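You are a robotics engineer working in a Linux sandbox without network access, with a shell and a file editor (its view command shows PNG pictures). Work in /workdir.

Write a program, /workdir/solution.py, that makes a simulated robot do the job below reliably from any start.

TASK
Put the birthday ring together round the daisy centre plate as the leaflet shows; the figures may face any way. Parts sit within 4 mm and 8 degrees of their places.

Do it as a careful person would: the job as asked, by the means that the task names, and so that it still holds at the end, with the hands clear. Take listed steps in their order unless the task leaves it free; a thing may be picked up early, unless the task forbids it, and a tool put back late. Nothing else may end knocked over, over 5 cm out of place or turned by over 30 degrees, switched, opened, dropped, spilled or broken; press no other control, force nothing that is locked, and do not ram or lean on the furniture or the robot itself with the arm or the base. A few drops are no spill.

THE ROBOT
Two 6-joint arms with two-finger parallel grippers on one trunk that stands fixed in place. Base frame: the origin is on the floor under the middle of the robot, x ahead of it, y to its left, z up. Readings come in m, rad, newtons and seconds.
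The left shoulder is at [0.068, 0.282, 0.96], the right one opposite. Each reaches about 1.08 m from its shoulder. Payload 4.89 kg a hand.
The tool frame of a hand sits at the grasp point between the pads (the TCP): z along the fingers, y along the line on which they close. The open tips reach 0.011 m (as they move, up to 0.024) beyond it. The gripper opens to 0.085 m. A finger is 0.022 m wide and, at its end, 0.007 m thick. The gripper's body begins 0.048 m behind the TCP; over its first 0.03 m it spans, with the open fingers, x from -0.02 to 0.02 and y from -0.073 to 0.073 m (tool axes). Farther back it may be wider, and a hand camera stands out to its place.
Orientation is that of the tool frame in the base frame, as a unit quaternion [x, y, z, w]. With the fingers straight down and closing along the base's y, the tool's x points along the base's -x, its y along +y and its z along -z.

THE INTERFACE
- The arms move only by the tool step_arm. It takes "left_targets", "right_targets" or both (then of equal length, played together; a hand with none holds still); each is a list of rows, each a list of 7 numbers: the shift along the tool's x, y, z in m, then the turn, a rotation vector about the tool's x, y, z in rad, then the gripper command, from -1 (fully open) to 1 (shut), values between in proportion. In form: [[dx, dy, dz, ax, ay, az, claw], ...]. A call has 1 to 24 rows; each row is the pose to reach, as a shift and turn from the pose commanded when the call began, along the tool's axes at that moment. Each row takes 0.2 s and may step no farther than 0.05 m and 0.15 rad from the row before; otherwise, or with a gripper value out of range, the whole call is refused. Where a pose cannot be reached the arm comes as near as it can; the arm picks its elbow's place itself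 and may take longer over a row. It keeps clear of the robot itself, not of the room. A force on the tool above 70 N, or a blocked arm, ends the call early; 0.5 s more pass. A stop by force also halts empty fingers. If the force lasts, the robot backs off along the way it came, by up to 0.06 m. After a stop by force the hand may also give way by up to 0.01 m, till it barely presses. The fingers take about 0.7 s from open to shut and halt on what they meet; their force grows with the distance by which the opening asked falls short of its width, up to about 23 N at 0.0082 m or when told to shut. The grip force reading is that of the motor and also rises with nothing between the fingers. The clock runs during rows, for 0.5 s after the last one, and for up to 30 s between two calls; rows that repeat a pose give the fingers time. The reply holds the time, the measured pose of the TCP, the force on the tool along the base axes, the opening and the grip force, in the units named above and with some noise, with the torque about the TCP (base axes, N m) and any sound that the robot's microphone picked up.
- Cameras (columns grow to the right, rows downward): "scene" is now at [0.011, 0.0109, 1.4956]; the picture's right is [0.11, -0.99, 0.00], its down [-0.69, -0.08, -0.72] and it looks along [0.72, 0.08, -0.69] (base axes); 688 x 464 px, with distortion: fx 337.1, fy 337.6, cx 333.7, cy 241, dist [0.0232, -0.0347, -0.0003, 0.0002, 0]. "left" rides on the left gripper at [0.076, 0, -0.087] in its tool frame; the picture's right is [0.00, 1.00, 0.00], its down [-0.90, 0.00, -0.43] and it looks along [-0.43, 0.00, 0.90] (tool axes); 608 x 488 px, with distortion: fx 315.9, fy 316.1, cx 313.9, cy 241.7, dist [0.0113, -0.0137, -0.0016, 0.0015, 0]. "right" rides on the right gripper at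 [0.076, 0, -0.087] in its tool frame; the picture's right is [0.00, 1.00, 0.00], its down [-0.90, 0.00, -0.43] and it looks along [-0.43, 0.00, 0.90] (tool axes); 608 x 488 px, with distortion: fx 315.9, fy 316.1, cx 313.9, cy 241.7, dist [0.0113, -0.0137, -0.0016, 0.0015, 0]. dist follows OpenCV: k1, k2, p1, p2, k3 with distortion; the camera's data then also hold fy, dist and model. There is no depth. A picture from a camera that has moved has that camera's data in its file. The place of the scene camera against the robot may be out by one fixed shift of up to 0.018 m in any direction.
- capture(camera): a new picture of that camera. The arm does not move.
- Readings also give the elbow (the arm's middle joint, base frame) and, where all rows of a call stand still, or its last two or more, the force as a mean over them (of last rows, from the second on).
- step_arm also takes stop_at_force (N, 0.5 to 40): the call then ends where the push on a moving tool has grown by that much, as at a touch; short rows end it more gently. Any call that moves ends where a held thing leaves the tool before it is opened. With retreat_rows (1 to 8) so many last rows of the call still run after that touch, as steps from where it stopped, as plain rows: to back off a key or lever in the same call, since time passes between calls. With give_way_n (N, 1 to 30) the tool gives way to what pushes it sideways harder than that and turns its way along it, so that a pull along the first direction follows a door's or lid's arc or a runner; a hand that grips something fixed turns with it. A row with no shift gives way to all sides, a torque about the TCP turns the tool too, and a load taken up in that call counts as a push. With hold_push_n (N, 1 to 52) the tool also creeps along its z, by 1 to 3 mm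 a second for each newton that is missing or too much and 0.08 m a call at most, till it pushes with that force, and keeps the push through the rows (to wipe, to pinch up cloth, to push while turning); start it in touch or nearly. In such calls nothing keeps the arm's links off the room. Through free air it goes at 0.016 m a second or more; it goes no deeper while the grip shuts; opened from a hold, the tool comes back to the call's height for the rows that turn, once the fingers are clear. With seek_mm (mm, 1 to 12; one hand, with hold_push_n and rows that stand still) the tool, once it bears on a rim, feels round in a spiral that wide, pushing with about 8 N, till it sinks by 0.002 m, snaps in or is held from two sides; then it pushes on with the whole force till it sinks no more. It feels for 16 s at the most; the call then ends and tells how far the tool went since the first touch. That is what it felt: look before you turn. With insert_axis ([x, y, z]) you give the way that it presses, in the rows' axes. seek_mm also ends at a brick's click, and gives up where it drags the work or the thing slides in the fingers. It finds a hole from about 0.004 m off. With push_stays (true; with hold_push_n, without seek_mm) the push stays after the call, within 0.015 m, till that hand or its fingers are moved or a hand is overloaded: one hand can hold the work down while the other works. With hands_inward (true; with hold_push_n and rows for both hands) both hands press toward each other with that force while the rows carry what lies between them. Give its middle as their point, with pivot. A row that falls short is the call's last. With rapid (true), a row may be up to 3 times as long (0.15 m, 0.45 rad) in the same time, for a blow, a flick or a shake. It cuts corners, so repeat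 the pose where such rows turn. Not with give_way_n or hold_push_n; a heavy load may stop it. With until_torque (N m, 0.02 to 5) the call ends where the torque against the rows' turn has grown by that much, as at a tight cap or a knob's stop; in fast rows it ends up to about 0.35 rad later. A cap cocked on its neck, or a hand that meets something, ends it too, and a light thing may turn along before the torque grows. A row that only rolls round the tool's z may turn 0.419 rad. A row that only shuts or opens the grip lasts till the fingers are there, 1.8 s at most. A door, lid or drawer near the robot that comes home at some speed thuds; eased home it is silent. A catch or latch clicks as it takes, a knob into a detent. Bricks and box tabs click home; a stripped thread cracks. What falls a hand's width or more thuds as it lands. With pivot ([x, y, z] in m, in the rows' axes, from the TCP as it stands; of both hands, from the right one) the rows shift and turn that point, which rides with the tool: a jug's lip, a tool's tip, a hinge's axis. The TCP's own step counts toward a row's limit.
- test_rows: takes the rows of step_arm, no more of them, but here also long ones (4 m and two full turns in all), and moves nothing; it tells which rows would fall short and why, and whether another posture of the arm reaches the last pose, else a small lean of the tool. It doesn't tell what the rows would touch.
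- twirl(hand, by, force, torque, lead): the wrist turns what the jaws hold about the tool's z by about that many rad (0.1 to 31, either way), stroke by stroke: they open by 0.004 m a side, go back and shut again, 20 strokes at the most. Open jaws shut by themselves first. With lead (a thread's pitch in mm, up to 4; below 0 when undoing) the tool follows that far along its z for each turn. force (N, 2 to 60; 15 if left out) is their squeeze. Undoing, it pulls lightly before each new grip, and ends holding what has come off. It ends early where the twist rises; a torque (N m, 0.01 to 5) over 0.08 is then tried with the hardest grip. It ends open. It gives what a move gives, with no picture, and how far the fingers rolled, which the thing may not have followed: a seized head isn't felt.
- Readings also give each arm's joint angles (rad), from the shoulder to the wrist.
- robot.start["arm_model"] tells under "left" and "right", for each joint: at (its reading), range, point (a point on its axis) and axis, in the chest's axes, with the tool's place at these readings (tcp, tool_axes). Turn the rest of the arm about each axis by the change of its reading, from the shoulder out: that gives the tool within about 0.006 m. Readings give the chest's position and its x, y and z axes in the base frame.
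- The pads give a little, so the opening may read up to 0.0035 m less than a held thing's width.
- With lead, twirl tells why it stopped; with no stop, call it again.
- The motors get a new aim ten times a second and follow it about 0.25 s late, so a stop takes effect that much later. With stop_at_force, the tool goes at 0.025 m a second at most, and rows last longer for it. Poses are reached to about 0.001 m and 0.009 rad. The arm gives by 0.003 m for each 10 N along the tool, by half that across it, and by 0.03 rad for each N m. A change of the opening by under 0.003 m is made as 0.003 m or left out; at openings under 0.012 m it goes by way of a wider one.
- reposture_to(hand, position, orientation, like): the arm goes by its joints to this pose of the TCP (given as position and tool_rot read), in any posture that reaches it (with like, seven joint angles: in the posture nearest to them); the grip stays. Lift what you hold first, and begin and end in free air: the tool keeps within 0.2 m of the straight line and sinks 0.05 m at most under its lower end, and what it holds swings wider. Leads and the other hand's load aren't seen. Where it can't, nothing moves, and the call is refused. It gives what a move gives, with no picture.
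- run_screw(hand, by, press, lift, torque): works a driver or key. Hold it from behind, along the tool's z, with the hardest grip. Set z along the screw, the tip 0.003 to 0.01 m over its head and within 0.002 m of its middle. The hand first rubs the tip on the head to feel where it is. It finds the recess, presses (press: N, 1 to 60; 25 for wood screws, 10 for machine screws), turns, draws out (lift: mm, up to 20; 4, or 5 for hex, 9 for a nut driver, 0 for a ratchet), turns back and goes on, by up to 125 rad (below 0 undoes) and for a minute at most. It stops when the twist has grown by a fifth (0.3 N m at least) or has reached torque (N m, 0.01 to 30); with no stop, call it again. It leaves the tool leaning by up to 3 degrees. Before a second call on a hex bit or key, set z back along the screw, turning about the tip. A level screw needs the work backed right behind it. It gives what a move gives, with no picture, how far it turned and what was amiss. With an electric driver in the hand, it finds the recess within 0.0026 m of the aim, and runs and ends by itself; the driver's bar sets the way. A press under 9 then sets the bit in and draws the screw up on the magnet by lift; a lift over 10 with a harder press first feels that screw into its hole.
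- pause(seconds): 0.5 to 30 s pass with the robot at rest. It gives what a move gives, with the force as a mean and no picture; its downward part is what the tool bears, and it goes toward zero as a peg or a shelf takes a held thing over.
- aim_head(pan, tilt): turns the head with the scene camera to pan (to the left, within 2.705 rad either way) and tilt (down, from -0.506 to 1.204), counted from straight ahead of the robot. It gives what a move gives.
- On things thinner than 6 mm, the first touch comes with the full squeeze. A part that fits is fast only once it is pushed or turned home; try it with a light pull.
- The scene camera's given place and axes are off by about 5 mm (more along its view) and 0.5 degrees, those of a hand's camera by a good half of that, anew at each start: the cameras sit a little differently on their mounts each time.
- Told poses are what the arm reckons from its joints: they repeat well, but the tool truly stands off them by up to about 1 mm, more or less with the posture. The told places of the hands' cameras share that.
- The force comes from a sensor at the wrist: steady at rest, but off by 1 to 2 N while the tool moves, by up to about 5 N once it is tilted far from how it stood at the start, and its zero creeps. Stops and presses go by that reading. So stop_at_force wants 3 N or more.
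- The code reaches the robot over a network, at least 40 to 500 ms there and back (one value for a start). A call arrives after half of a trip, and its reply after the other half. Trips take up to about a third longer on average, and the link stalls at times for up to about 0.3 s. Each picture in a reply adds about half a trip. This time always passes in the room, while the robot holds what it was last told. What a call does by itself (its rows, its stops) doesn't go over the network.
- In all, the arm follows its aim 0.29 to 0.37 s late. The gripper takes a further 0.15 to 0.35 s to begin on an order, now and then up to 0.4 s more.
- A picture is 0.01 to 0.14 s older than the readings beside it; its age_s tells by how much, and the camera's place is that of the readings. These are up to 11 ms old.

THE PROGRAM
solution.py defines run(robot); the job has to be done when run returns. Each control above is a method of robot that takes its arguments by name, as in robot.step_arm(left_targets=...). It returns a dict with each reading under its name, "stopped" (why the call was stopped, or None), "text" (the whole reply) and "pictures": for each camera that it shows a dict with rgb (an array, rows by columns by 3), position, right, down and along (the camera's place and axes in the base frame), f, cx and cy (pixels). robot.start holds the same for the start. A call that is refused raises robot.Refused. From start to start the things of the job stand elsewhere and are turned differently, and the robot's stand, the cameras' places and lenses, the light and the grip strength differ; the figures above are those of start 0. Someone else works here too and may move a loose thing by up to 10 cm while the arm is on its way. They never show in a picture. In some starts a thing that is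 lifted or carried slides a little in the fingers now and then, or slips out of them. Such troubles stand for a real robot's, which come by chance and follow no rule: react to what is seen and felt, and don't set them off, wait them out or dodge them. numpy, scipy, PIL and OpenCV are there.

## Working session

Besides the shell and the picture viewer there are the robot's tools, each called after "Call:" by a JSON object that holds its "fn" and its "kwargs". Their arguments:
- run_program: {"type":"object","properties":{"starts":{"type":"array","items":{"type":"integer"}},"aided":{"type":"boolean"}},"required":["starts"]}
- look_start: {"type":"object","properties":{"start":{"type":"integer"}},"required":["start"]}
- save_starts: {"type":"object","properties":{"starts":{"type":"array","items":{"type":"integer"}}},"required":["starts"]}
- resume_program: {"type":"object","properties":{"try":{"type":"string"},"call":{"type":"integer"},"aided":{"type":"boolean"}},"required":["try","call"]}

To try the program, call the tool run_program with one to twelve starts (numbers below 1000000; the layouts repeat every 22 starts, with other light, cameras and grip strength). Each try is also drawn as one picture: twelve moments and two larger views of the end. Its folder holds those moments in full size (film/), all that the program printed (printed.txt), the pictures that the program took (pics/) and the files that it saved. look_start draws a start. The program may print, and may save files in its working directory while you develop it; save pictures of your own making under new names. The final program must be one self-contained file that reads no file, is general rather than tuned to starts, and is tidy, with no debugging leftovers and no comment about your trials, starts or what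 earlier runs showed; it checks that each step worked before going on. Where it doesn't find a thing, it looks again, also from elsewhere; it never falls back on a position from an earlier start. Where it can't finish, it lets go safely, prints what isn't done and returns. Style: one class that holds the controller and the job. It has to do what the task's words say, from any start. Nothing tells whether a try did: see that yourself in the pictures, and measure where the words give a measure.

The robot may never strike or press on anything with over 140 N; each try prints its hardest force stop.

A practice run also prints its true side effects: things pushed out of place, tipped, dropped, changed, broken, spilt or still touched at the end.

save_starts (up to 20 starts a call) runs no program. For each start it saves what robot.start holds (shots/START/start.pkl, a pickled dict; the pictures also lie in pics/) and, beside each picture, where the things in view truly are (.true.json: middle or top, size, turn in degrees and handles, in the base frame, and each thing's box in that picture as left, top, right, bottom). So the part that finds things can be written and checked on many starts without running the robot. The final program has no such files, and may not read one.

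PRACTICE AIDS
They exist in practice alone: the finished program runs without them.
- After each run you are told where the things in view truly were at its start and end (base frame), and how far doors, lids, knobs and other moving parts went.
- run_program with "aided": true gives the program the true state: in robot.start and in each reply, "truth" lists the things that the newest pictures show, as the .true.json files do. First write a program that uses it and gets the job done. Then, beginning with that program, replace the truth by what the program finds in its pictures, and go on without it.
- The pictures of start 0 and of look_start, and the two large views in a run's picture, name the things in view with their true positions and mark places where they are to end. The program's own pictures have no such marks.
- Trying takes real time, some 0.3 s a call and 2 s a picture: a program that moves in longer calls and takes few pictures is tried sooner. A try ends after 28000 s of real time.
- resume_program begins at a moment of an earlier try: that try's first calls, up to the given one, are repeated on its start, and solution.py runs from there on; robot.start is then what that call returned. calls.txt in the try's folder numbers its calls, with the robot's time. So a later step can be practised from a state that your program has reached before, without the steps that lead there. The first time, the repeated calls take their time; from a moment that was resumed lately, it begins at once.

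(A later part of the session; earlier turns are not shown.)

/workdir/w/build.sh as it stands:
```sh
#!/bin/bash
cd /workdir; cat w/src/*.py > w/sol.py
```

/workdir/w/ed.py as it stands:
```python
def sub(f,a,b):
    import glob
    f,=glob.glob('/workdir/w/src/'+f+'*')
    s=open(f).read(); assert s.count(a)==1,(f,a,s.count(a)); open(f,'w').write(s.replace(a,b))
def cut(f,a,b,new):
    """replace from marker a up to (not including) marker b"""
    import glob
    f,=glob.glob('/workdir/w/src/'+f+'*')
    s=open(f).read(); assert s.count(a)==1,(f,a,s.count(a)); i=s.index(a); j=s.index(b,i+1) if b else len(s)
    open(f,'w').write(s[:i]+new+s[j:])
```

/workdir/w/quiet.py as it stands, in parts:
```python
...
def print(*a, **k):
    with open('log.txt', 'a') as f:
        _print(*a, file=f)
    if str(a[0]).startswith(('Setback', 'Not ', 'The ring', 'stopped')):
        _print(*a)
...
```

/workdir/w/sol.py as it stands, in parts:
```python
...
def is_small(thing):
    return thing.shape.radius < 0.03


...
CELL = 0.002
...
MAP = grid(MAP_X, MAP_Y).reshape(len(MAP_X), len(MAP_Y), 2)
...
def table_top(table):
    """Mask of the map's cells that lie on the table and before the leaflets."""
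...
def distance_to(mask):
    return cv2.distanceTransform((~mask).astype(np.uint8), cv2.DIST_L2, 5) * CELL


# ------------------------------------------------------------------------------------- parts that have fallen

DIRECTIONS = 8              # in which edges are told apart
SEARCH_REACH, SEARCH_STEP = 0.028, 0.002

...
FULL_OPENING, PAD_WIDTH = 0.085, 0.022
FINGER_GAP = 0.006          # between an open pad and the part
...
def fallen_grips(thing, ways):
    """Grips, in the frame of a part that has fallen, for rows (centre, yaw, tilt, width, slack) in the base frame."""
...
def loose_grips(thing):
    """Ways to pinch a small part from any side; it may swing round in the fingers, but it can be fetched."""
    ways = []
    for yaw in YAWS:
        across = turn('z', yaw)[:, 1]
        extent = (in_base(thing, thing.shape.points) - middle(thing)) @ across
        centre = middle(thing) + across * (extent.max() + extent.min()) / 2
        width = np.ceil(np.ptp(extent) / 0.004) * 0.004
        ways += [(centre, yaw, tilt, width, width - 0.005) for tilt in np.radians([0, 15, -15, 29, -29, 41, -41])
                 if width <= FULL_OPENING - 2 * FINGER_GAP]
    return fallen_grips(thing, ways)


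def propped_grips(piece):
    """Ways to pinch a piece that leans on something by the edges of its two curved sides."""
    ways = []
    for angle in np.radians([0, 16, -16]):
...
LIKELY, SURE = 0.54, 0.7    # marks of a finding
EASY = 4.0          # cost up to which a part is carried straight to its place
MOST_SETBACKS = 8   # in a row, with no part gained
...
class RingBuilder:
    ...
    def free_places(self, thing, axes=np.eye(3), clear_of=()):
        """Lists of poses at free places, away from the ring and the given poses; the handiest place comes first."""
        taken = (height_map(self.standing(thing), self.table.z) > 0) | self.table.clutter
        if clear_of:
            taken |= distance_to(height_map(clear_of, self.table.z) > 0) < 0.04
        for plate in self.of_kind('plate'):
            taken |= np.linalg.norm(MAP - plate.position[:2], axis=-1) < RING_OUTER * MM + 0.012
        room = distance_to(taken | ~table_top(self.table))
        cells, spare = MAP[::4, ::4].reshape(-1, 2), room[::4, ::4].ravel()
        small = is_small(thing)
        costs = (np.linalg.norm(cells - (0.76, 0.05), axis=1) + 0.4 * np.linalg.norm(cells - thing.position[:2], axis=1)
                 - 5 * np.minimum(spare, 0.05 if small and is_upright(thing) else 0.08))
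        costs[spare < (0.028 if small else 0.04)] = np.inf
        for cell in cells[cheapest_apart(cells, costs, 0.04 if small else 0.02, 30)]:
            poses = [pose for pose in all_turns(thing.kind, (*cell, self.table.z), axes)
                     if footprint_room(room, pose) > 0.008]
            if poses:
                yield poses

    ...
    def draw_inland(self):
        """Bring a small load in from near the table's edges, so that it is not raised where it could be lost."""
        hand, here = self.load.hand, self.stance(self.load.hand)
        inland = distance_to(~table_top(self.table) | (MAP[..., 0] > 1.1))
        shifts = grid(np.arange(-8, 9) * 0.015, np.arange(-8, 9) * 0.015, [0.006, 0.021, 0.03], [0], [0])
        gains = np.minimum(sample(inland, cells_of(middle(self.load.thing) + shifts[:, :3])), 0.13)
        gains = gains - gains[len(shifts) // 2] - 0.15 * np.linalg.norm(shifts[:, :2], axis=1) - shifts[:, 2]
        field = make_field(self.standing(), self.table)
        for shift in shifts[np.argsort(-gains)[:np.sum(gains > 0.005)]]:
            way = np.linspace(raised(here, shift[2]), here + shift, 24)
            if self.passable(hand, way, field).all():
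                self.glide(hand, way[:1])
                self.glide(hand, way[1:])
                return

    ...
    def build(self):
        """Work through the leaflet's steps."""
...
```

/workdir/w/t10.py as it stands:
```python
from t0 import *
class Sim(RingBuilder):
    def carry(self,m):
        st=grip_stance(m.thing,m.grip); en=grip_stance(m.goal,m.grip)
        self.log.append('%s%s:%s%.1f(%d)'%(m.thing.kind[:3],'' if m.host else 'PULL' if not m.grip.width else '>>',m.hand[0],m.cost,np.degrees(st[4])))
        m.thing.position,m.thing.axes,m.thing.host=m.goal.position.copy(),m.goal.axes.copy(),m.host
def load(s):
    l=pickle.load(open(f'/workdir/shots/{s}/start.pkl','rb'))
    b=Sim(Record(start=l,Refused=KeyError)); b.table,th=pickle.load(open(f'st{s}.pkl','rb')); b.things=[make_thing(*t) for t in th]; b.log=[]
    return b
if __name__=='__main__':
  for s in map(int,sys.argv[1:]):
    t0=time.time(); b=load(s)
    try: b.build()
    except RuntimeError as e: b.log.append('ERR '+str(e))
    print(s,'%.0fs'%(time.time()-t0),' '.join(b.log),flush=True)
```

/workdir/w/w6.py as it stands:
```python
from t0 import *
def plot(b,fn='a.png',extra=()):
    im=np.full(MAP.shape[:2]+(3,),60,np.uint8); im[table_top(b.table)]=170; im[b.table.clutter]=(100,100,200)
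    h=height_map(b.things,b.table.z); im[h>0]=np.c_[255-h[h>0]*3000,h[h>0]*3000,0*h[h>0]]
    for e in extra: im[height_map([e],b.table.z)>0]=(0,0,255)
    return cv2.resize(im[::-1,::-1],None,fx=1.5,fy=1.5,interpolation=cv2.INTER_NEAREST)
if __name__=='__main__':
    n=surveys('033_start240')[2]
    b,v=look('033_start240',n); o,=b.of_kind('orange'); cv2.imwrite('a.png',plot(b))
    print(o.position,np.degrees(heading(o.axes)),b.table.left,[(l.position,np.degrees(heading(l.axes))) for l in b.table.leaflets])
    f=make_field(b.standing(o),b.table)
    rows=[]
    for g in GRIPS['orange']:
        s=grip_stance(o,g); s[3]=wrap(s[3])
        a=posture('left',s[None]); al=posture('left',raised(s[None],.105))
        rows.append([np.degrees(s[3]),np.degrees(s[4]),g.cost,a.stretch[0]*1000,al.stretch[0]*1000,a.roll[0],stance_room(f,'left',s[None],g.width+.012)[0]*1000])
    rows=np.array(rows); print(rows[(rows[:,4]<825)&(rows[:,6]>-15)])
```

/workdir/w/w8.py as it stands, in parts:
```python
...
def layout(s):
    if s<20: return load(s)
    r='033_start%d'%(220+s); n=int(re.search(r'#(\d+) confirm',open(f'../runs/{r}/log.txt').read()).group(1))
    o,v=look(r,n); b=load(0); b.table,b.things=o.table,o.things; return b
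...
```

```bash
cd /workdir/w; python - <<'E'
from ed import *
sub('40',"""                 if width <= FULL_OPENING - 2 * FINGER_GAP]
    return fallen_grips(thing, ways)
""","""                 if width <= FULL_OPENING - 2 * FINGER_GAP]
    grips = fallen_grips(thing, ways)
    narrowest = min(grip.width for grip in grips)
    for grip in grips:
        grip.cost += 200 * (grip.width - narrowest)
    return grips
""")
sub('40','''"""Ways to pinch a small part from any side; it may swing round in the fingers, but it can be fetched."""''',
'''"""Ways to pinch a small part from any side; the wider the pinch, the more it may swing round in the fingers."""''')
sub('70',"""        costs[spare < (0.028 if small else 0.04)] = np.inf
""","""        costs += 3 * small * np.maximum(INLAND - inland_map(self.table)[::4, ::4].ravel(), 0)
        costs[spare < (0.028 if small else 0.04)] = np.inf
""")
sub('70',"""        inland = distance_to(~table_top(self.table) | (MAP[..., 0] > 1.1))
""","""        inland = inland_map(self.table)
""")
sub('70',"""shifts[:, :3])), 0.13)""","""shifts[:, :3])), INLAND)""")
sub('35',"""    return cv2.distanceTransform((~mask).astype(np.uint8), cv2.DIST_L2, 5) * CELL
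""",'''    return cv2.distanceTransform((~mask).astype(np.uint8), cv2.DIST_L2, 5) * CELL


def inland_map(table):
    """How far each cell lies from the table's edges and from the leaflets."""
    return distance_to(~table_top(table) | (MAP[..., 0] > 1.1))
''')
sub('60',"""EASY = 4.0 ""","""INLAND = 0.13       # from the table's edges, where there is a choice of where to raise or set down a small part
EASY = 4.0 """)
E
./build.sh; awk 'length>120' sol.py; cat > w10.py <<'E'
from w8 import *
import sol
class S2(Sim):
    def carry(self,m):
        if not m.host and is_small(m.thing): self.pl.append((m.thing.kind[:3],(m.goal.position[:2]*1000).astype(int).tolist(),round(m.cost,1).item()))
        Sim.carry(self,m)
def one(s):
    b=layout(s); b.__class__=S2; b.pl=[]
    try: b.build()
    except RuntimeError as e: b.pl.append(str(e))
    print(s,len(b.log),*b.pl,flush=True)
from multiprocessing import Pool
Pool(2).map(one,range(22),1)
E
OMP_NUM_THREADS=1 OPENBLAS_NUM_THREADS=1 timeout 560 python w10.py
```

```text
1 17 ('hol', [928, -11], 1.5)
0 19 ('hol', [728, 44], 2.5) ('lad', [720, 68], 3.6)
3 16
2 19 ('hea', [824, -3], 4.5) ('lad', [896, 84], 4.9)
4 18 ('lad', [728, 12], 4.7)
5 21 ('can', [776, 12], 0.2) ('dai', [720, 116], 6.4) ('fir', [816, -3], 2.5)
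6 18 ('fir', [768, 244], 3.9)
7 17 ('dai', [728, 268], 4.3)
8 19
9 17
10 17 ('hea', [824, 92], 4.0)
11 19 ('hea', [728, 292], 0.0) ('hol', [712, 44], 2.6)
12 18 ('hea', [736, 12], 4.6)
13 18 ('dai', [792, 12], 3.7) ('fir', [712, -35], 4.4)
14 20 ('hol', [768, -3], 0.7) ('dai', [736, -27], 4.6) ('lad', [728, 12], 3.5)
15 17
16 16
17 18 ('hea', [816, -27], 3.9)
19 18 ('hol', [848, -51], 0.0) ('lad', [840, -3], 4.4)
18 18 ('hea', [776, -43], 0.0)
20 17
21 18 ('hol', [752, 44], 1.1)
```

```bash
cd /workdir/w; cp sol.py plain_v5.py; cp sol.py ../solution.py
```

```text
(no output)
```

Call:
{"fn": "run_program", "kwargs": {"starts": [311,312,313,314,315,316,317,318,319,320,321]}}

```text
start 311: the program ran to its end; ended at 710 s after 376 calls; force stops 0; side effects: none; picture: runs/039_start311/film.png
truly, at the start (base frame, m): daisy centre plate middle [0.75, 0.1, 0.75], turned -12.0 degrees; green ring piece middle [0.857, 0.314, 0.75], turned -4.0 degrees; brass candle holder middle [0.95, 0.056, 0.752], turned 122.0 degrees; cream candle middle [0.831, -0.053, 0.779], turned -83.0 degrees; heart figure middle [0.954, -0.29, 0.764], turned 22.0 degrees; yellow ring piece middle [0.665, 0.36, 0.75], turned 7.0 degrees; brass candle holder middle [0.63, -0.172, 0.752], turned -46.0 degrees; cream candle middle [0.837, -0.106, 0.779], turned -83.0 degrees; daisy figure middle [0.752, -0.306, 0.767], turned 163.0 degrees; orange ring piece middle [0.979, 0.27, 0.75], turned -164.0 degrees; brass candle holder middle [0.625, -0.107, 0.752], turned 64.0 degrees; cream candle middle [0.844, -0.158, 0.779], turned -83.0 degrees; ladybird figure middle [0.902, 0.137, 0.77], turned -167.0 degrees; blue ring piece middle [0.764, 0.345, 0.75], turned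 0.0 degrees; brass candle holder middle [1.041, -0.236, 0.752], turned -56.0 degrees; cream candle middle [0.85, -0.211, 0.779], turned -83.0 degrees
truly, at the end (base frame, m): daisy centre plate middle [0.749, 0.1, 0.75], turned -12.0 degrees; green ring piece middle [0.766, 0.179, 0.75], turned 78.0 degrees; brass candle holder middle [0.8, 0.174, 0.759], turned 125.0 degrees; cream candle middle [0.801, 0.175, 0.787], turned -75.0 degrees; heart figure middle [0.733, 0.188, 0.771], turned 30.0 degrees; yellow ring piece middle [0.669, 0.116, 0.75], turned 168.0 degrees; brass candle holder middle [0.674, 0.151, 0.759], turned -21.0 degrees; cream candle middle [0.673, 0.15, 0.787], turned -71.0 degrees; daisy figure middle [0.66, 0.083, 0.774], turned -150.0 degrees; orange ring piece middle [0.732, 0.021, 0.75], turned -102.0 degrees; brass candle holder middle [0.823, 0.049, 0.759], turned 34.0 degrees; cream candle middle [0.823, 0.049, 0.787], turned -63.0 degrees; ladybird figure middle [0.765, 0.011, 0.777], turned 165.0 degrees; blue ring piece middle [0.828, 0.083, 0.75], turned -12.0 degrees; brass candle holder middle [0.697, 0.026, 0.759], turned -38.0 degrees; cream candle middle [0.697, 0.025, 0.787], turned -50.0 degrees
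Setback: the orange is not where it was
The ring is complete.

start 312: the program ran to its end; ended at 927 s after 487 calls; force stops 0; side effects: none; picture: runs/039_start312/film.png
truly, at the start (base frame, m): daisy centre plate middle [0.858, 0.109, 0.75], turned 120.0 degrees; green ring piece middle [0.85, 0.345, 0.75], turned 0.0 degrees; brass candle holder middle [1.013, -0.072, 0.752], turned -95.0 degrees; cream candle middle [0.796, -0.064, 0.779], turned -96.0 degrees; heart figure middle [0.66, 0.036, 0.764], turned 105.0 degrees; yellow ring piece middle [0.655, 0.346, 0.75], turned -2.0 degrees; brass candle holder middle [0.873, -0.167, 0.752], turned 105.0 degrees; cream candle middle [0.79, -0.116, 0.779], turned -96.0 degrees; daisy figure middle [0.901, -0.113, 0.767], turned -82.0 degrees; orange ring piece middle [0.973, 0.334, 0.75], turned 10.0 degrees; brass candle holder middle [0.616, 0.129, 0.752], turned 147.0 degrees; cream candle middle [0.784, -0.169, 0.779], turned -96.0 degrees; ladybird figure middle [1.006, -0.186, 0.77], turned 77.0 degrees; blue ring piece middle [0.746, 0.365, 0.75], turned 3.0 degrees; brass candle holder middle [0.715, 0.069, 0.752], turned 165.0 degrees; cream candle middle [0.778, -0.222, 0.779], turned -96.0 degrees
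truly, at the end (base frame, m): daisy centre plate middle [0.858, 0.108, 0.75], turned 119.0 degrees; green ring piece middle [0.788, 0.068, 0.75], turned -150.0 degrees; brass candle holder middle [0.769, 0.097, 0.759], turned -81.0 degrees; cream candle middle [0.947, 0.119, 0.787], turned -82.0 degrees; heart figure middle [0.802, 0.037, 0.771], turned 165.0 degrees; yellow ring piece middle [0.898, 0.038, 0.75], turned -60.0 degrees; brass candle holder middle [0.848, 0.198, 0.759], turned 158.0 degrees; cream candle middle [0.849, 0.198, 0.787], turned -62.0 degrees; daisy figure middle [0.929, 0.053, 0.774], turned -150.0 degrees; orange ring piece middle [0.928, 0.148, 0.75], turned 30.0 degrees; brass candle holder middle [0.87, 0.019, 0.759], turned 152.0 degrees; cream candle middle [0.769, 0.097, 0.787], turned -76.0 degrees; ladybird figure middle [0.913, 0.179, 0.777], turned -180.0 degrees; blue ring piece middle [0.819, 0.179, 0.75], turned 120.0 degrees; brass candle holder middle [0.947, 0.119, 0.759], turned 171.0 degrees; cream candle middle [0.87, 0.018, 0.787], turned -85.0 degrees
Setback: the green slipped out of the fingers
Setback: the green slipped out of the fingers
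Setback: the blue has shifted too far in the fingers
The ring is complete.

start 313: the program ran to its end; ended at 851 s after 466 calls; force stops 0; side effects: none; picture: runs/039_start313/film.png
truly, at the start (base frame, m): daisy centre plate middle [0.894, 0.147, 0.75], turned 179.0 degrees; green ring piece middle [0.9, 0.345, 0.75], turned 0.0 degrees; brass candle holder middle [0.715, 0.13, 0.752], turned -89.0 degrees; cream candle middle [0.907, -0.066, 0.779], turned -90.0 degrees; heart figure middle [0.764, 0.007, 0.764], turned 40.0 degrees; yellow ring piece middle [0.723, 0.375, 0.75], turned 3.0 degrees; brass candle holder middle [0.71, -0.179, 0.752], turned -80.0 degrees; cream candle middle [0.907, -0.119, 0.779], turned -90.0 degrees; daisy figure middle [1.037, -0.041, 0.767], turned -59.0 degrees; orange ring piece middle [1.032, 0.335, 0.75], turned -4.0 degrees; brass candle holder middle [0.702, 0.08, 0.752], turned 8.0 degrees; cream candle middle [0.907, -0.172, 0.779], turned -90.0 degrees; ladybird figure middle [0.731, 0.217, 0.77], turned -27.0 degrees; blue ring piece middle [0.813, 0.368, 0.75], turned 179.0 degrees; brass candle holder middle [0.763, 0.067, 0.752], turned -56.0 degrees; cream candle middle [0.907, -0.225, 0.779], turned -90.0 degrees
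truly, at the end (base frame, m): daisy centre plate middle [0.894, 0.147, 0.75], turned 179.0 degrees; green ring piece middle [0.812, 0.149, 0.75], turned 179.0 degrees; brass candle holder middle [0.857, 0.065, 0.759], turned -91.0 degrees; cream candle middle [0.931, 0.23, 0.787], turned -63.0 degrees; heart figure middle [0.809, 0.115, 0.771], turned -15.0 degrees; yellow ring piece middle [0.891, 0.066, 0.75], turned -92.0 degrees; brass candle holder middle [0.975, 0.111, 0.759], turned -79.0 degrees; cream candle middle [0.976, 0.111, 0.787], turned -80.0 degrees; daisy figure middle [0.925, 0.062, 0.774], turned -15.0 degrees; orange ring piece middle [0.974, 0.145, 0.75], turned -1.0 degrees; brass candle holder middle [0.811, 0.183, 0.759], turned 54.0 degrees; cream candle middle [0.811, 0.183, 0.787], turned -66.0 degrees; ladybird figure middle [0.977, 0.18, 0.777], turned -15.0 degrees; blue ring piece middle [0.896, 0.228, 0.75], turned 89.0 degrees; brass candle holder middle [0.931, 0.23, 0.759], turned -7.0 degrees; cream candle middle [0.857, 0.065, 0.787], turned -60.0 degrees
Setback: the holder is not where it was
The ring is complete.

start 314: the program ran to its end; ended at 841 s after 391 calls; force stops 0; side effects: none; picture: runs/039_start314/film.png
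truly, at the start (base frame, m): daisy centre plate middle [0.833, 0.079, 0.75], turned -84.0 degrees; green ring piece middle [0.875, 0.331, 0.75], turned -7.0 degrees; brass candle holder middle [0.836, -0.318, 0.752], turned -69.0 degrees; cream candle middle [0.833, -0.095, 0.779], turned -107.0 degrees; heart figure middle [0.945, 0.22, 0.764], turned 99.0 degrees; yellow ring piece middle [0.661, 0.36, 0.75], turned 177.0 degrees; brass candle holder middle [0.656, 0.202, 0.752], turned 124.0 degrees; cream candle middle [0.818, -0.146, 0.779], turned -107.0 degrees; daisy figure middle [0.967, 0.007, 0.767], turned 148.0 degrees; orange ring piece middle [0.987, 0.411, 0.75], turned -175.0 degrees; brass candle holder middle [0.68, 0.022, 0.752], turned 12.0 degrees; cream candle middle [0.803, -0.197, 0.779], turned -107.0 degrees; ladybird figure middle [0.781, 0.216, 0.77], turned -100.0 degrees; blue ring piece middle [0.764, 0.345, 0.75], turned 0.0 degrees; brass candle holder middle [0.62, 0.062, 0.752], turned -163.0 degrees; cream candle middle [0.788, -0.248, 0.779], turned -107.0 degrees
truly, at the end (base frame, m): daisy centre plate middle [0.832, 0.078, 0.75], turned -83.0 degrees; green ring piece middle [0.842, -0.002, 0.75], turned -83.0 degrees; brass candle holder middle [0.809, -0.008, 0.759], turned -52.0 degrees; cream candle middle [0.856, 0.165, 0.787], turned -91.0 degrees; heart figure middle [0.877, 0.0, 0.771], turned 165.0 degrees; yellow ring piece middle [0.913, 0.087, 0.75], turned 7.0 degrees; brass candle holder middle [0.747, 0.103, 0.759], turned 115.0 degrees; cream candle middle [0.92, 0.053, 0.787], turned -92.0 degrees; daisy figure middle [0.911, 0.122, 0.774], turned 165.0 degrees; orange ring piece middle [0.822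, 0.158, 0.75], turned 97.0 degrees; brass candle holder middle [0.856, 0.165, 0.759], turned 7.0 degrees; cream candle middle [0.747, 0.103, 0.787], turned -82.0 degrees; ladybird figure middle [0.788, 0.157, 0.777], turned 165.0 degrees; blue ring piece middle [0.752, 0.069, 0.75], turned -174.0 degrees; brass candle holder middle [0.919, 0.053, 0.759], turned -168.0 degrees; cream candle middle [0.809, -0.008, 0.787], turned -97.0 degrees
Setback: the orange is not where it was
The ring is complete.

start 315: the program ran to its end; ended at 989 s after 418 calls; force stops 0; side effects: none; picture: runs/039_start315/film.png
truly, at the start (base frame, m): daisy centre plate middle [0.85, 0.141, 0.75], turned -179.0 degrees; green ring piece middle [0.664, 0.185, 0.75], turned 28.0 degrees; brass candle holder middle [0.672, -0.053, 0.752], turned 41.0 degrees; cream candle middle [0.857, -0.016, 0.779], turned -90.0 degrees; heart figure middle [0.773, -0.227, 0.764], turned -95.0 degrees; yellow ring piece middle [0.66, 0.395, 0.75], turned 174.0 degrees; brass candle holder middle [0.952, -0.076, 0.752], turned -65.0 degrees; cream candle middle [0.857, -0.069, 0.779], turned -90.0 degrees; daisy figure middle [0.979, 0.101, 0.767], turned 61.0 degrees; orange ring piece middle [0.902, 0.395, 0.75], turned 45.0 degrees; brass candle holder middle [0.945, -0.012, 0.752], turned 60.0 degrees; cream candle middle [0.857, -0.122, 0.779], turned -90.0 degrees; ladybird figure middle [0.643, 0.012, 0.77], turned -143.0 degrees; blue ring piece middle [0.756, 0.417, 0.75], turned 1.0 degrees; brass candle holder middle [0.824, -0.248, 0.752], turned 107.0 degrees; cream candle middle [0.857, -0.175, 0.779], turned -90.0 degrees
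truly, at the end (base frame, m): daisy centre plate middle [0.849, 0.141, 0.75], turned -179.0 degrees; green ring piece middle [0.93, 0.142, 0.75], turned 1.0 degrees; brass candle holder middle [0.934, 0.107, 0.759], turned 37.0 degrees; cream candle middle [0.934, 0.107, 0.787], turned -89.0 degrees; heart figure middle [0.932, 0.176, 0.771], turned 0.0 degrees; yellow ring piece middle [0.848, 0.222, 0.75], turned 91.0 degrees; brass candle holder middle [0.816, 0.058, 0.759], turned -50.0 degrees; cream candle middle [0.882, 0.225, 0.787], turned -74.0 degrees; daisy figure middle [0.813, 0.224, 0.774], turned 0.0 degrees; orange ring piece middle [0.769, 0.14, 0.75], turned -180.0 degrees; brass candle holder middle [0.882, 0.225, 0.759], turned 87.0 degrees; cream candle middle [0.766, 0.175, 0.787], turned -71.0 degrees; ladybird figure middle [0.766, 0.106, 0.777], turned 165.0 degrees; blue ring piece middle [0.85, 0.06, 0.75], turned -90.0 degrees; brass candle holder middle [0.766, 0.175, 0.759], turned 126.0 degrees; cream candle middle [0.816, 0.058, 0.787], turned -73.0 degrees
Setback: the fingers did not close on the yellow
Setback: the candle is not where it was
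The ring is complete.

start 316: the program ran to its end; ended at 861 s after 426 calls; force stops 0; side effects: none; picture: runs/039_start316/film.png
truly, at the start (base frame, m): daisy centre plate middle [0.932, 0.182, 0.75], turned 178.0 degrees; green ring piece middle [0.86, 0.375, 0.75], turned -6.0 degrees; brass candle holder middle [0.716, -0.255, 0.752], turned 79.0 degrees; cream candle middle [0.879, 0.026, 0.779], turned -83.0 degrees; heart figure middle [0.738, 0.167, 0.764], turned -77.0 degrees; yellow ring piece middle [0.671, 0.284, 0.75], turned 4.0 degrees; brass candle holder middle [0.656, 0.089, 0.752], turned -109.0 degrees; cream candle middle [0.886, -0.027, 0.779], turned -83.0 degrees; daisy figure middle [0.771, -0.283, 0.767], turned -81.0 degrees; orange ring piece middle [1.003, 0.382, 0.75], turned 15.0 degrees; brass candle holder middle [0.694, -0.143, 0.752], turned 67.0 degrees; cream candle middle [0.893, -0.08, 0.779], turned -83.0 degrees; ladybird figure middle [0.683, -0.076, 0.77], turned -172.0 degrees; blue ring piece middle [0.764, 0.345, 0.75], turned 0.0 degrees; brass candle holder middle [0.912, -0.226, 0.752], turned 7.0 degrees; cream candle middle [0.899, -0.132, 0.779], turned -83.0 degrees
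truly, at the end (base frame, m): daisy centre plate middle [0.895, 0.182, 0.75], turned 177.0 degrees; green ring piece middle [0.892, 0.101, 0.75], turned -93.0 degrees; brass candle holder middle [0.978, 0.144, 0.759], turned 98.0 degrees; cream candle middle [0.978, 0.143, 0.787], turned -87.0 degrees; heart figure middle [0.927, 0.097, 0.771], turned -15.0 degrees; yellow ring piece middle [0.976, 0.178, 0.75], turned -2.0 degrees; brass candle holder middle [0.815, 0.22, 0.759], turned -131.0 degrees; cream candle middle [0.815, 0.22, 0.787], turned -56.0 degrees; daisy figure middle [0.98, 0.212, 0.774], turned -15.0 degrees; orange ring piece middle [0.899, 0.263, 0.75], turned 87.0 degrees; brass candle holder middle [0.934, 0.263, 0.759], turned 99.0 degrees; cream candle middle [0.934, 0.263, 0.787], turned -58.0 degrees; ladybird figure middle [0.864, 0.267, 0.777], turned -180.0 degrees; blue ring piece middle [0.815, 0.186, 0.75], turned 177.0 degrees; brass candle holder middle [0.858, 0.1, 0.759], turned 40.0 degrees; cream candle middle [0.858, 0.1, 0.787], turned -65.0 degrees
Setback: the fingers did not close on the yellow
The ring is complete.

start 317: the program ran to its end; ended at 747 s after 356 calls; force stops 0; side effects: none; picture: runs/039_start317/film.png
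truly, at the start (base frame, m): daisy centre plate middle [0.708, 0.142, 0.75], turned 171.0 degrees; green ring piece middle [0.903, 0.196, 0.75], turned -137.0 degrees; brass candle holder middle [1.037, -0.149, 0.752], turned 106.0 degrees; cream candle middle [0.857, -0.066, 0.779], turned -90.0 degrees; heart figure middle [0.795, -0.303, 0.764], turned -120.0 degrees; yellow ring piece middle [0.69, 0.425, 0.75], turned -67.0 degrees; brass candle holder middle [0.7, -0.008, 0.752], turned -37.0 degrees; cream candle middle [0.857, -0.119, 0.779], turned -90.0 degrees; daisy figure middle [0.807, 0.018, 0.767], turned -159.0 degrees; orange ring piece middle [0.962, 0.391, 0.75], turned 4.0 degrees; brass candle holder middle [0.88, 0.066, 0.752], turned -109.0 degrees; cream candle middle [0.857, -0.172, 0.779], turned -90.0 degrees; ladybird figure middle [0.918, -0.032, 0.77], turned 100.0 degrees; blue ring piece middle [0.842, 0.398, 0.75], turned -3.0 degrees; brass candle holder middle [0.652, -0.112, 0.752], turned -8.0 degrees; cream candle middle [0.857, -0.225, 0.779], turned -90.0 degrees
truly, at the end (base frame, m): daisy centre plate middle [0.717, 0.142, 0.75], turned 171.0 degrees; green ring piece middle [0.637, 0.155, 0.75], turned 170.0 degrees; brass candle holder middle [0.669, 0.066, 0.759], turned 124.0 degrees; cream candle middle [0.764, 0.219, 0.787], turned -66.0 degrees; heart figure middle [0.629, 0.122, 0.771], turned -151.0 degrees; yellow ring piece middle [0.704, 0.063, 0.75], turned -99.0 degrees; brass candle holder middle [0.641, 0.19, 0.759], turned -54.0 degrees; cream candle middle [0.793, 0.095, 0.787], turned -68.0 degrees; daisy figure middle [0.737, 0.055, 0.774], turned -150.0 degrees; orange ring piece middle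 [0.796, 0.13, 0.75], turned -9.0 degrees; brass candle holder middle [0.764, 0.219, 0.759], turned -95.0 degrees; cream candle middle [0.669, 0.066, 0.787], turned -61.0 degrees; ladybird figure middle [0.803, 0.163, 0.777], turned 165.0 degrees; blue ring piece middle [0.73, 0.222, 0.75], turned 81.0 degrees; brass candle holder middle [0.793, 0.095, 0.759], turned -23.0 degrees; cream candle middle [0.641, 0.19, 0.787], turned -51.0 degrees
The ring is complete.

start 318: the program ran to its end; ended at 674 s after 339 calls; force stops 0; side effects: none; picture: runs/039_start318/film.png
truly, at the start (base frame, m): daisy centre plate middle [0.729, 0.217, 0.75], turned -72.0 degrees; green ring piece middle [0.883, 0.486, 0.75], turned 15.0 degrees; brass candle holder middle [0.918, -0.169, 0.752], turned 121.0 degrees; cream candle middle [0.857, 0.034, 0.779], turned -90.0 degrees; heart figure middle [0.942, -0.114, 0.764], turned -71.0 degrees; yellow ring piece middle [0.639, 0.466, 0.75], turned 156.0 degrees; brass candle holder middle [0.924, -0.005, 0.752], turned 161.0 degrees; cream candle middle [0.857, -0.019, 0.779], turned -90.0 degrees; daisy figure middle [0.857, -0.187, 0.767], turned -70.0 degrees; orange ring piece middle [0.912, 0.201, 0.75], turned 9.0 degrees; brass candle holder middle [0.646, -0.058, 0.752], turned -55.0 degrees; cream candle middle [0.857, -0.072, 0.779], turned -90.0 degrees; ladybird figure middle [0.668, 0.076, 0.77], turned -90.0 degrees; blue ring piece middle [0.768, 0.459, 0.75], turned -8.0 degrees; brass candle holder middle [0.646, -0.161, 0.752], turned -65.0 degrees; cream candle middle [0.857, -0.125, 0.779], turned -90.0 degrees
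truly, at the end (base frame, m): daisy centre plate middle [0.728, 0.216, 0.75], turned -72.0 degrees; green ring piece middle [0.753, 0.139, 0.75], turned -72.0 degrees; brass candle holder middle [0.721, 0.126, 0.759], turned 143.0 degrees; cream candle middle [0.819, 0.21, 0.787], turned -72.0 degrees; heart figure middle [0.787, 0.148, 0.771], turned -16.0 degrees; yellow ring piece middle [0.805, 0.241, 0.75], turned 18.0 degrees; brass candle holder middle [0.736, 0.306, 0.759], turned 161.0 degrees; cream candle middle [0.737, 0.306, 0.787], turned -65.0 degrees; daisy figure middle [0.796, 0.275, 0.774], turned -135.0 degrees; orange ring piece middle [0.704, 0.293, 0.75], turned 108.0 degrees; brass candle holder middle [0.639, 0.224, 0.759], turned -22.0 degrees; cream candle middle [0.722, 0.127, 0.787], turned -71.0 degrees; ladybird figure middle [0.67, 0.285, 0.777], turned 0.0 degrees; blue ring piece middle [0.652, 0.192, 0.75], turned -163.0 degrees; brass candle holder middle [0.818, 0.21, 0.759], turned -36.0 degrees; cream candle middle [0.639, 0.223, 0.787], turned -55.0 degrees
The ring is complete.

start 319: the program ran to its end; ended at 733 s after 405 calls; force stops 0; side effects: none; picture: runs/039_start319/film.png
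truly, at the start (base frame, m): daisy centre plate middle [0.843, 0.124, 0.75], turned 90.0 degrees; green ring piece middle [0.864, 0.309, 0.75], turned 3.0 degrees; brass candle holder middle [0.943, -0.209, 0.752], turned -67.0 degrees; cream candle middle [0.857, -0.016, 0.779], turned -90.0 degrees; heart figure middle [0.726, 0.177, 0.764], turned -168.0 degrees; yellow ring piece middle [0.663, 0.398, 0.75], turned 3.0 degrees; brass candle holder middle [0.783, 0.288, 0.752], turned -173.0 degrees; cream candle middle [0.857, -0.069, 0.779], turned -90.0 degrees; daisy figure middle [0.683, -0.127, 0.767], turned -66.0 degrees; orange ring piece middle [0.963, 0.368, 0.75], turned 2.0 degrees; brass candle holder middle [0.65, -0.003, 0.752], turned -35.0 degrees; cream candle middle [0.857, -0.122, 0.779], turned -90.0 degrees; ladybird figure middle [0.973, 0.058, 0.77], turned -165.0 degrees; blue ring piece middle [0.768, 0.406, 0.75], turned -5.0 degrees; brass candle holder middle [0.916, -0.154, 0.752], turned -93.0 degrees; cream candle middle [0.857, -0.175, 0.779], turned -90.0 degrees
truly, at the end (base frame, m): daisy centre plate middle [0.843, 0.136, 0.75], turned 89.0 degrees; green ring piece middle [0.762, 0.138, 0.75], turned 180.0 degrees; brass candle holder middle [0.879, 0.219, 0.759], turned -48.0 degrees; cream candle middle [0.925, 0.1, 0.787], turned -78.0 degrees; heart figure middle [0.759, 0.104, 0.771], turned 165.0 degrees; yellow ring piece middle [0.841, 0.055, 0.75], turned -90.0 degrees; brass candle holder middle [0.925, 0.1, 0.759], turned 173.0 degrees; cream candle middle [0.879, 0.219, 0.787], turned -77.0 degrees; daisy figure middle [0.875, 0.052, 0.774], turned -15.0 degrees; orange ring piece middle [0.923, 0.135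, 0.75], turned -1.0 degrees; brass candle holder middle [0.76, 0.172, 0.759], turned -14.0 degrees; cream candle middle [0.806, 0.052, 0.787], turned -65.0 degrees; ladybird figure middle [0.926, 0.169, 0.777], turned 165.0 degrees; blue ring piece middle [0.844, 0.217, 0.75], turned 89.0 degrees; brass candle holder middle [0.806, 0.052, 0.759], turned -82.0 degrees; cream candle middle [0.76, 0.171, 0.787], turned -73.0 degrees
Setback: the holder is not where it was
The ring is complete.

start 320: the program ran to its end; ended at 820 s after 396 calls; force stops 0; side effects: none; picture: runs/039_start320/film.png
truly, at the start (base frame, m): daisy centre plate middle [0.87, 0.132, 0.75], turned 39.0 degrees; green ring piece middle [0.85, 0.345, 0.75], turned 0.0 degrees; brass candle holder middle [0.685, 0.059, 0.752], turned -152.0 degrees; cream candle middle [0.857, -0.066, 0.779], turned -90.0 degrees; heart figure middle [1.006, -0.147, 0.764], turned 82.0 degrees; yellow ring piece middle [0.676, 0.347, 0.75], turned -2.0 degrees; brass candle holder middle [0.957, -0.295, 0.752], turned -46.0 degrees; cream candle middle [0.857, -0.119, 0.779], turned -90.0 degrees; daisy figure middle [0.641, -0.112, 0.767], turned 49.0 degrees; orange ring piece middle [0.963, 0.355, 0.75], turned -9.0 degrees; brass candle holder middle [0.681, -0.061, 0.752], turned 76.0 degrees; cream candle middle [0.857, -0.172, 0.779], turned -90.0 degrees; ladybird figure middle [0.699, 0.206, 0.77], turned 22.0 degrees; blue ring piece middle [0.764, 0.345, 0.75], turned 0.0 degrees; brass candle holder middle [0.623, 0.036, 0.752], turned -83.0 degrees; cream candle middle [0.857, -0.225, 0.779], turned -90.0 degrees
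truly, at the end (base frame, m): daisy centre plate middle [0.87, 0.132, 0.75], turned 38.0 degrees; green ring piece middle [0.806, 0.082, 0.75], turned -142.0 degrees; brass candle holder middle [0.893, 0.045, 0.759], turned -152.0 degrees; cream candle middle [0.957, 0.157, 0.787], turned -76.0 degrees; heart figure middle [0.826, 0.053, 0.771], turned 165.0 degrees; yellow ring piece middle [0.919, 0.068, 0.75], turned -52.0 degrees; brass candle holder middle [0.783, 0.107, 0.759], turned -18.0 degrees; cream candle middle [0.844, 0.218, 0.787], turned -68.0 degrees; daisy figure middle [0.948, 0.088, 0.774], turned -15.0 degrees; orange ring piece middle [0.933, 0.182, 0.75], turned 39.0 degrees; brass candle holder middle [0.957, 0.157, 0.759], turned 99.0 degrees; cream candle middle [0.784, 0.107, 0.787], turned -67.0 degrees; ladybird figure middle [0.914, 0.21, 0.777], turned 1.0 degrees; blue ring piece middle [0.82, 0.195, 0.75], turned 129.0 degrees; brass candle holder middle [0.845, 0.219, 0.759], turned -56.0 degrees; cream candle middle [0.893, 0.045, 0.787], turned -81.0 degrees
Setback: the ladybird did not stay where it was put
The ring is complete.

start 321: the program ran to its end; ended at 688 s after 387 calls; force stops 0; side effects: none; picture: runs/039_start321/film.png
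truly, at the start (base frame, m): daisy centre plate middle [0.792, 0.167, 0.75], turned -136.0 degrees; green ring piece middle [0.85, 0.395, 0.75], turned 0.0 degrees; brass candle holder middle [0.947, 0.124, 0.752], turned 38.0 degrees; cream candle middle [0.902, -0.073, 0.779], turned -104.0 degrees; heart figure middle [0.678, -0.038, 0.764], turned 5.0 degrees; yellow ring piece middle [0.67, 0.382, 0.75], turned 3.0 degrees; brass candle holder middle [0.648, 0.125, 0.752], turned 8.0 degrees; cream candle middle [0.89, -0.125, 0.779], turned -104.0 degrees; daisy figure middle [0.942, 0.033, 0.767], turned -79.0 degrees; orange ring piece middle [0.938, 0.414, 0.75], turned 1.0 degrees; brass candle holder middle [0.678, -0.242, 0.752], turned -69.0 degrees; cream candle middle [0.877, -0.176, 0.779], turned -104.0 degrees; ladybird figure middle [0.947, 0.28, 0.77], turned -74.0 degrees; blue ring piece middle [0.764, 0.395, 0.75], turned 0.0 degrees; brass candle holder middle [0.651, 0.008, 0.752], turned -40.0 degrees; cream candle middle [0.864, -0.227, 0.779], turned -104.0 degrees
truly, at the end (base frame, m): daisy centre plate middle [0.793, 0.167, 0.75], turned -137.0 degrees; green ring piece middle [0.849, 0.108, 0.75], turned -47.0 degrees; brass candle holder middle [0.71, 0.135, 0.759], turned 53.0 degrees; cream candle middle [0.877, 0.197, 0.787], turned -77.0 degrees; heart figure middle [0.875, 0.13, 0.771], turned -15.0 degrees; yellow ring piece middle [0.852, 0.222, 0.75], turned 43.0 degrees; brass candle holder middle [0.825, 0.082, 0.759], turned 37.0 degrees; cream candle middle [0.825, 0.082, 0.787], turned -88.0 degrees; daisy figure middle [0.83, 0.249, 0.774], turned 0.0 degrees; orange ring piece middle [0.737, 0.226, 0.75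], turned 133.0 degrees; brass candle holder middle [0.877, 0.198, 0.759], turned -22.0 degrees; cream candle middle [0.71, 0.135, 0.787], turned -76.0 degrees; ladybird figure middle [0.71, 0.204, 0.777], turned 0.0 degrees; blue ring piece middle [0.734, 0.111, 0.75], turned -137.0 degrees; brass candle holder middle [0.761, 0.251, 0.759], turned -10.0 degrees; cream candle middle [0.761, 0.251, 0.787], turned -58.0 degrees
Setback: the holder slipped out of the fingers
The ring is complete.
```

```bash
cd /workdir; ls; cmp solution.py w/plain_v5.py && echo same; wc solution.py; cd w; python v2.py 039 311,.749,.1 312,.858,.108 313,.894,.147 314,.832,.078 315,.849,.141 316,.895,.182 317,.717,.142 318,.728,.216 319,.843,.136 320,.87,.132 321,.793,.167
```

```text
pics
runs
shots
solution.py
start0
w
same
  2022  12736 105944 solution.py
```

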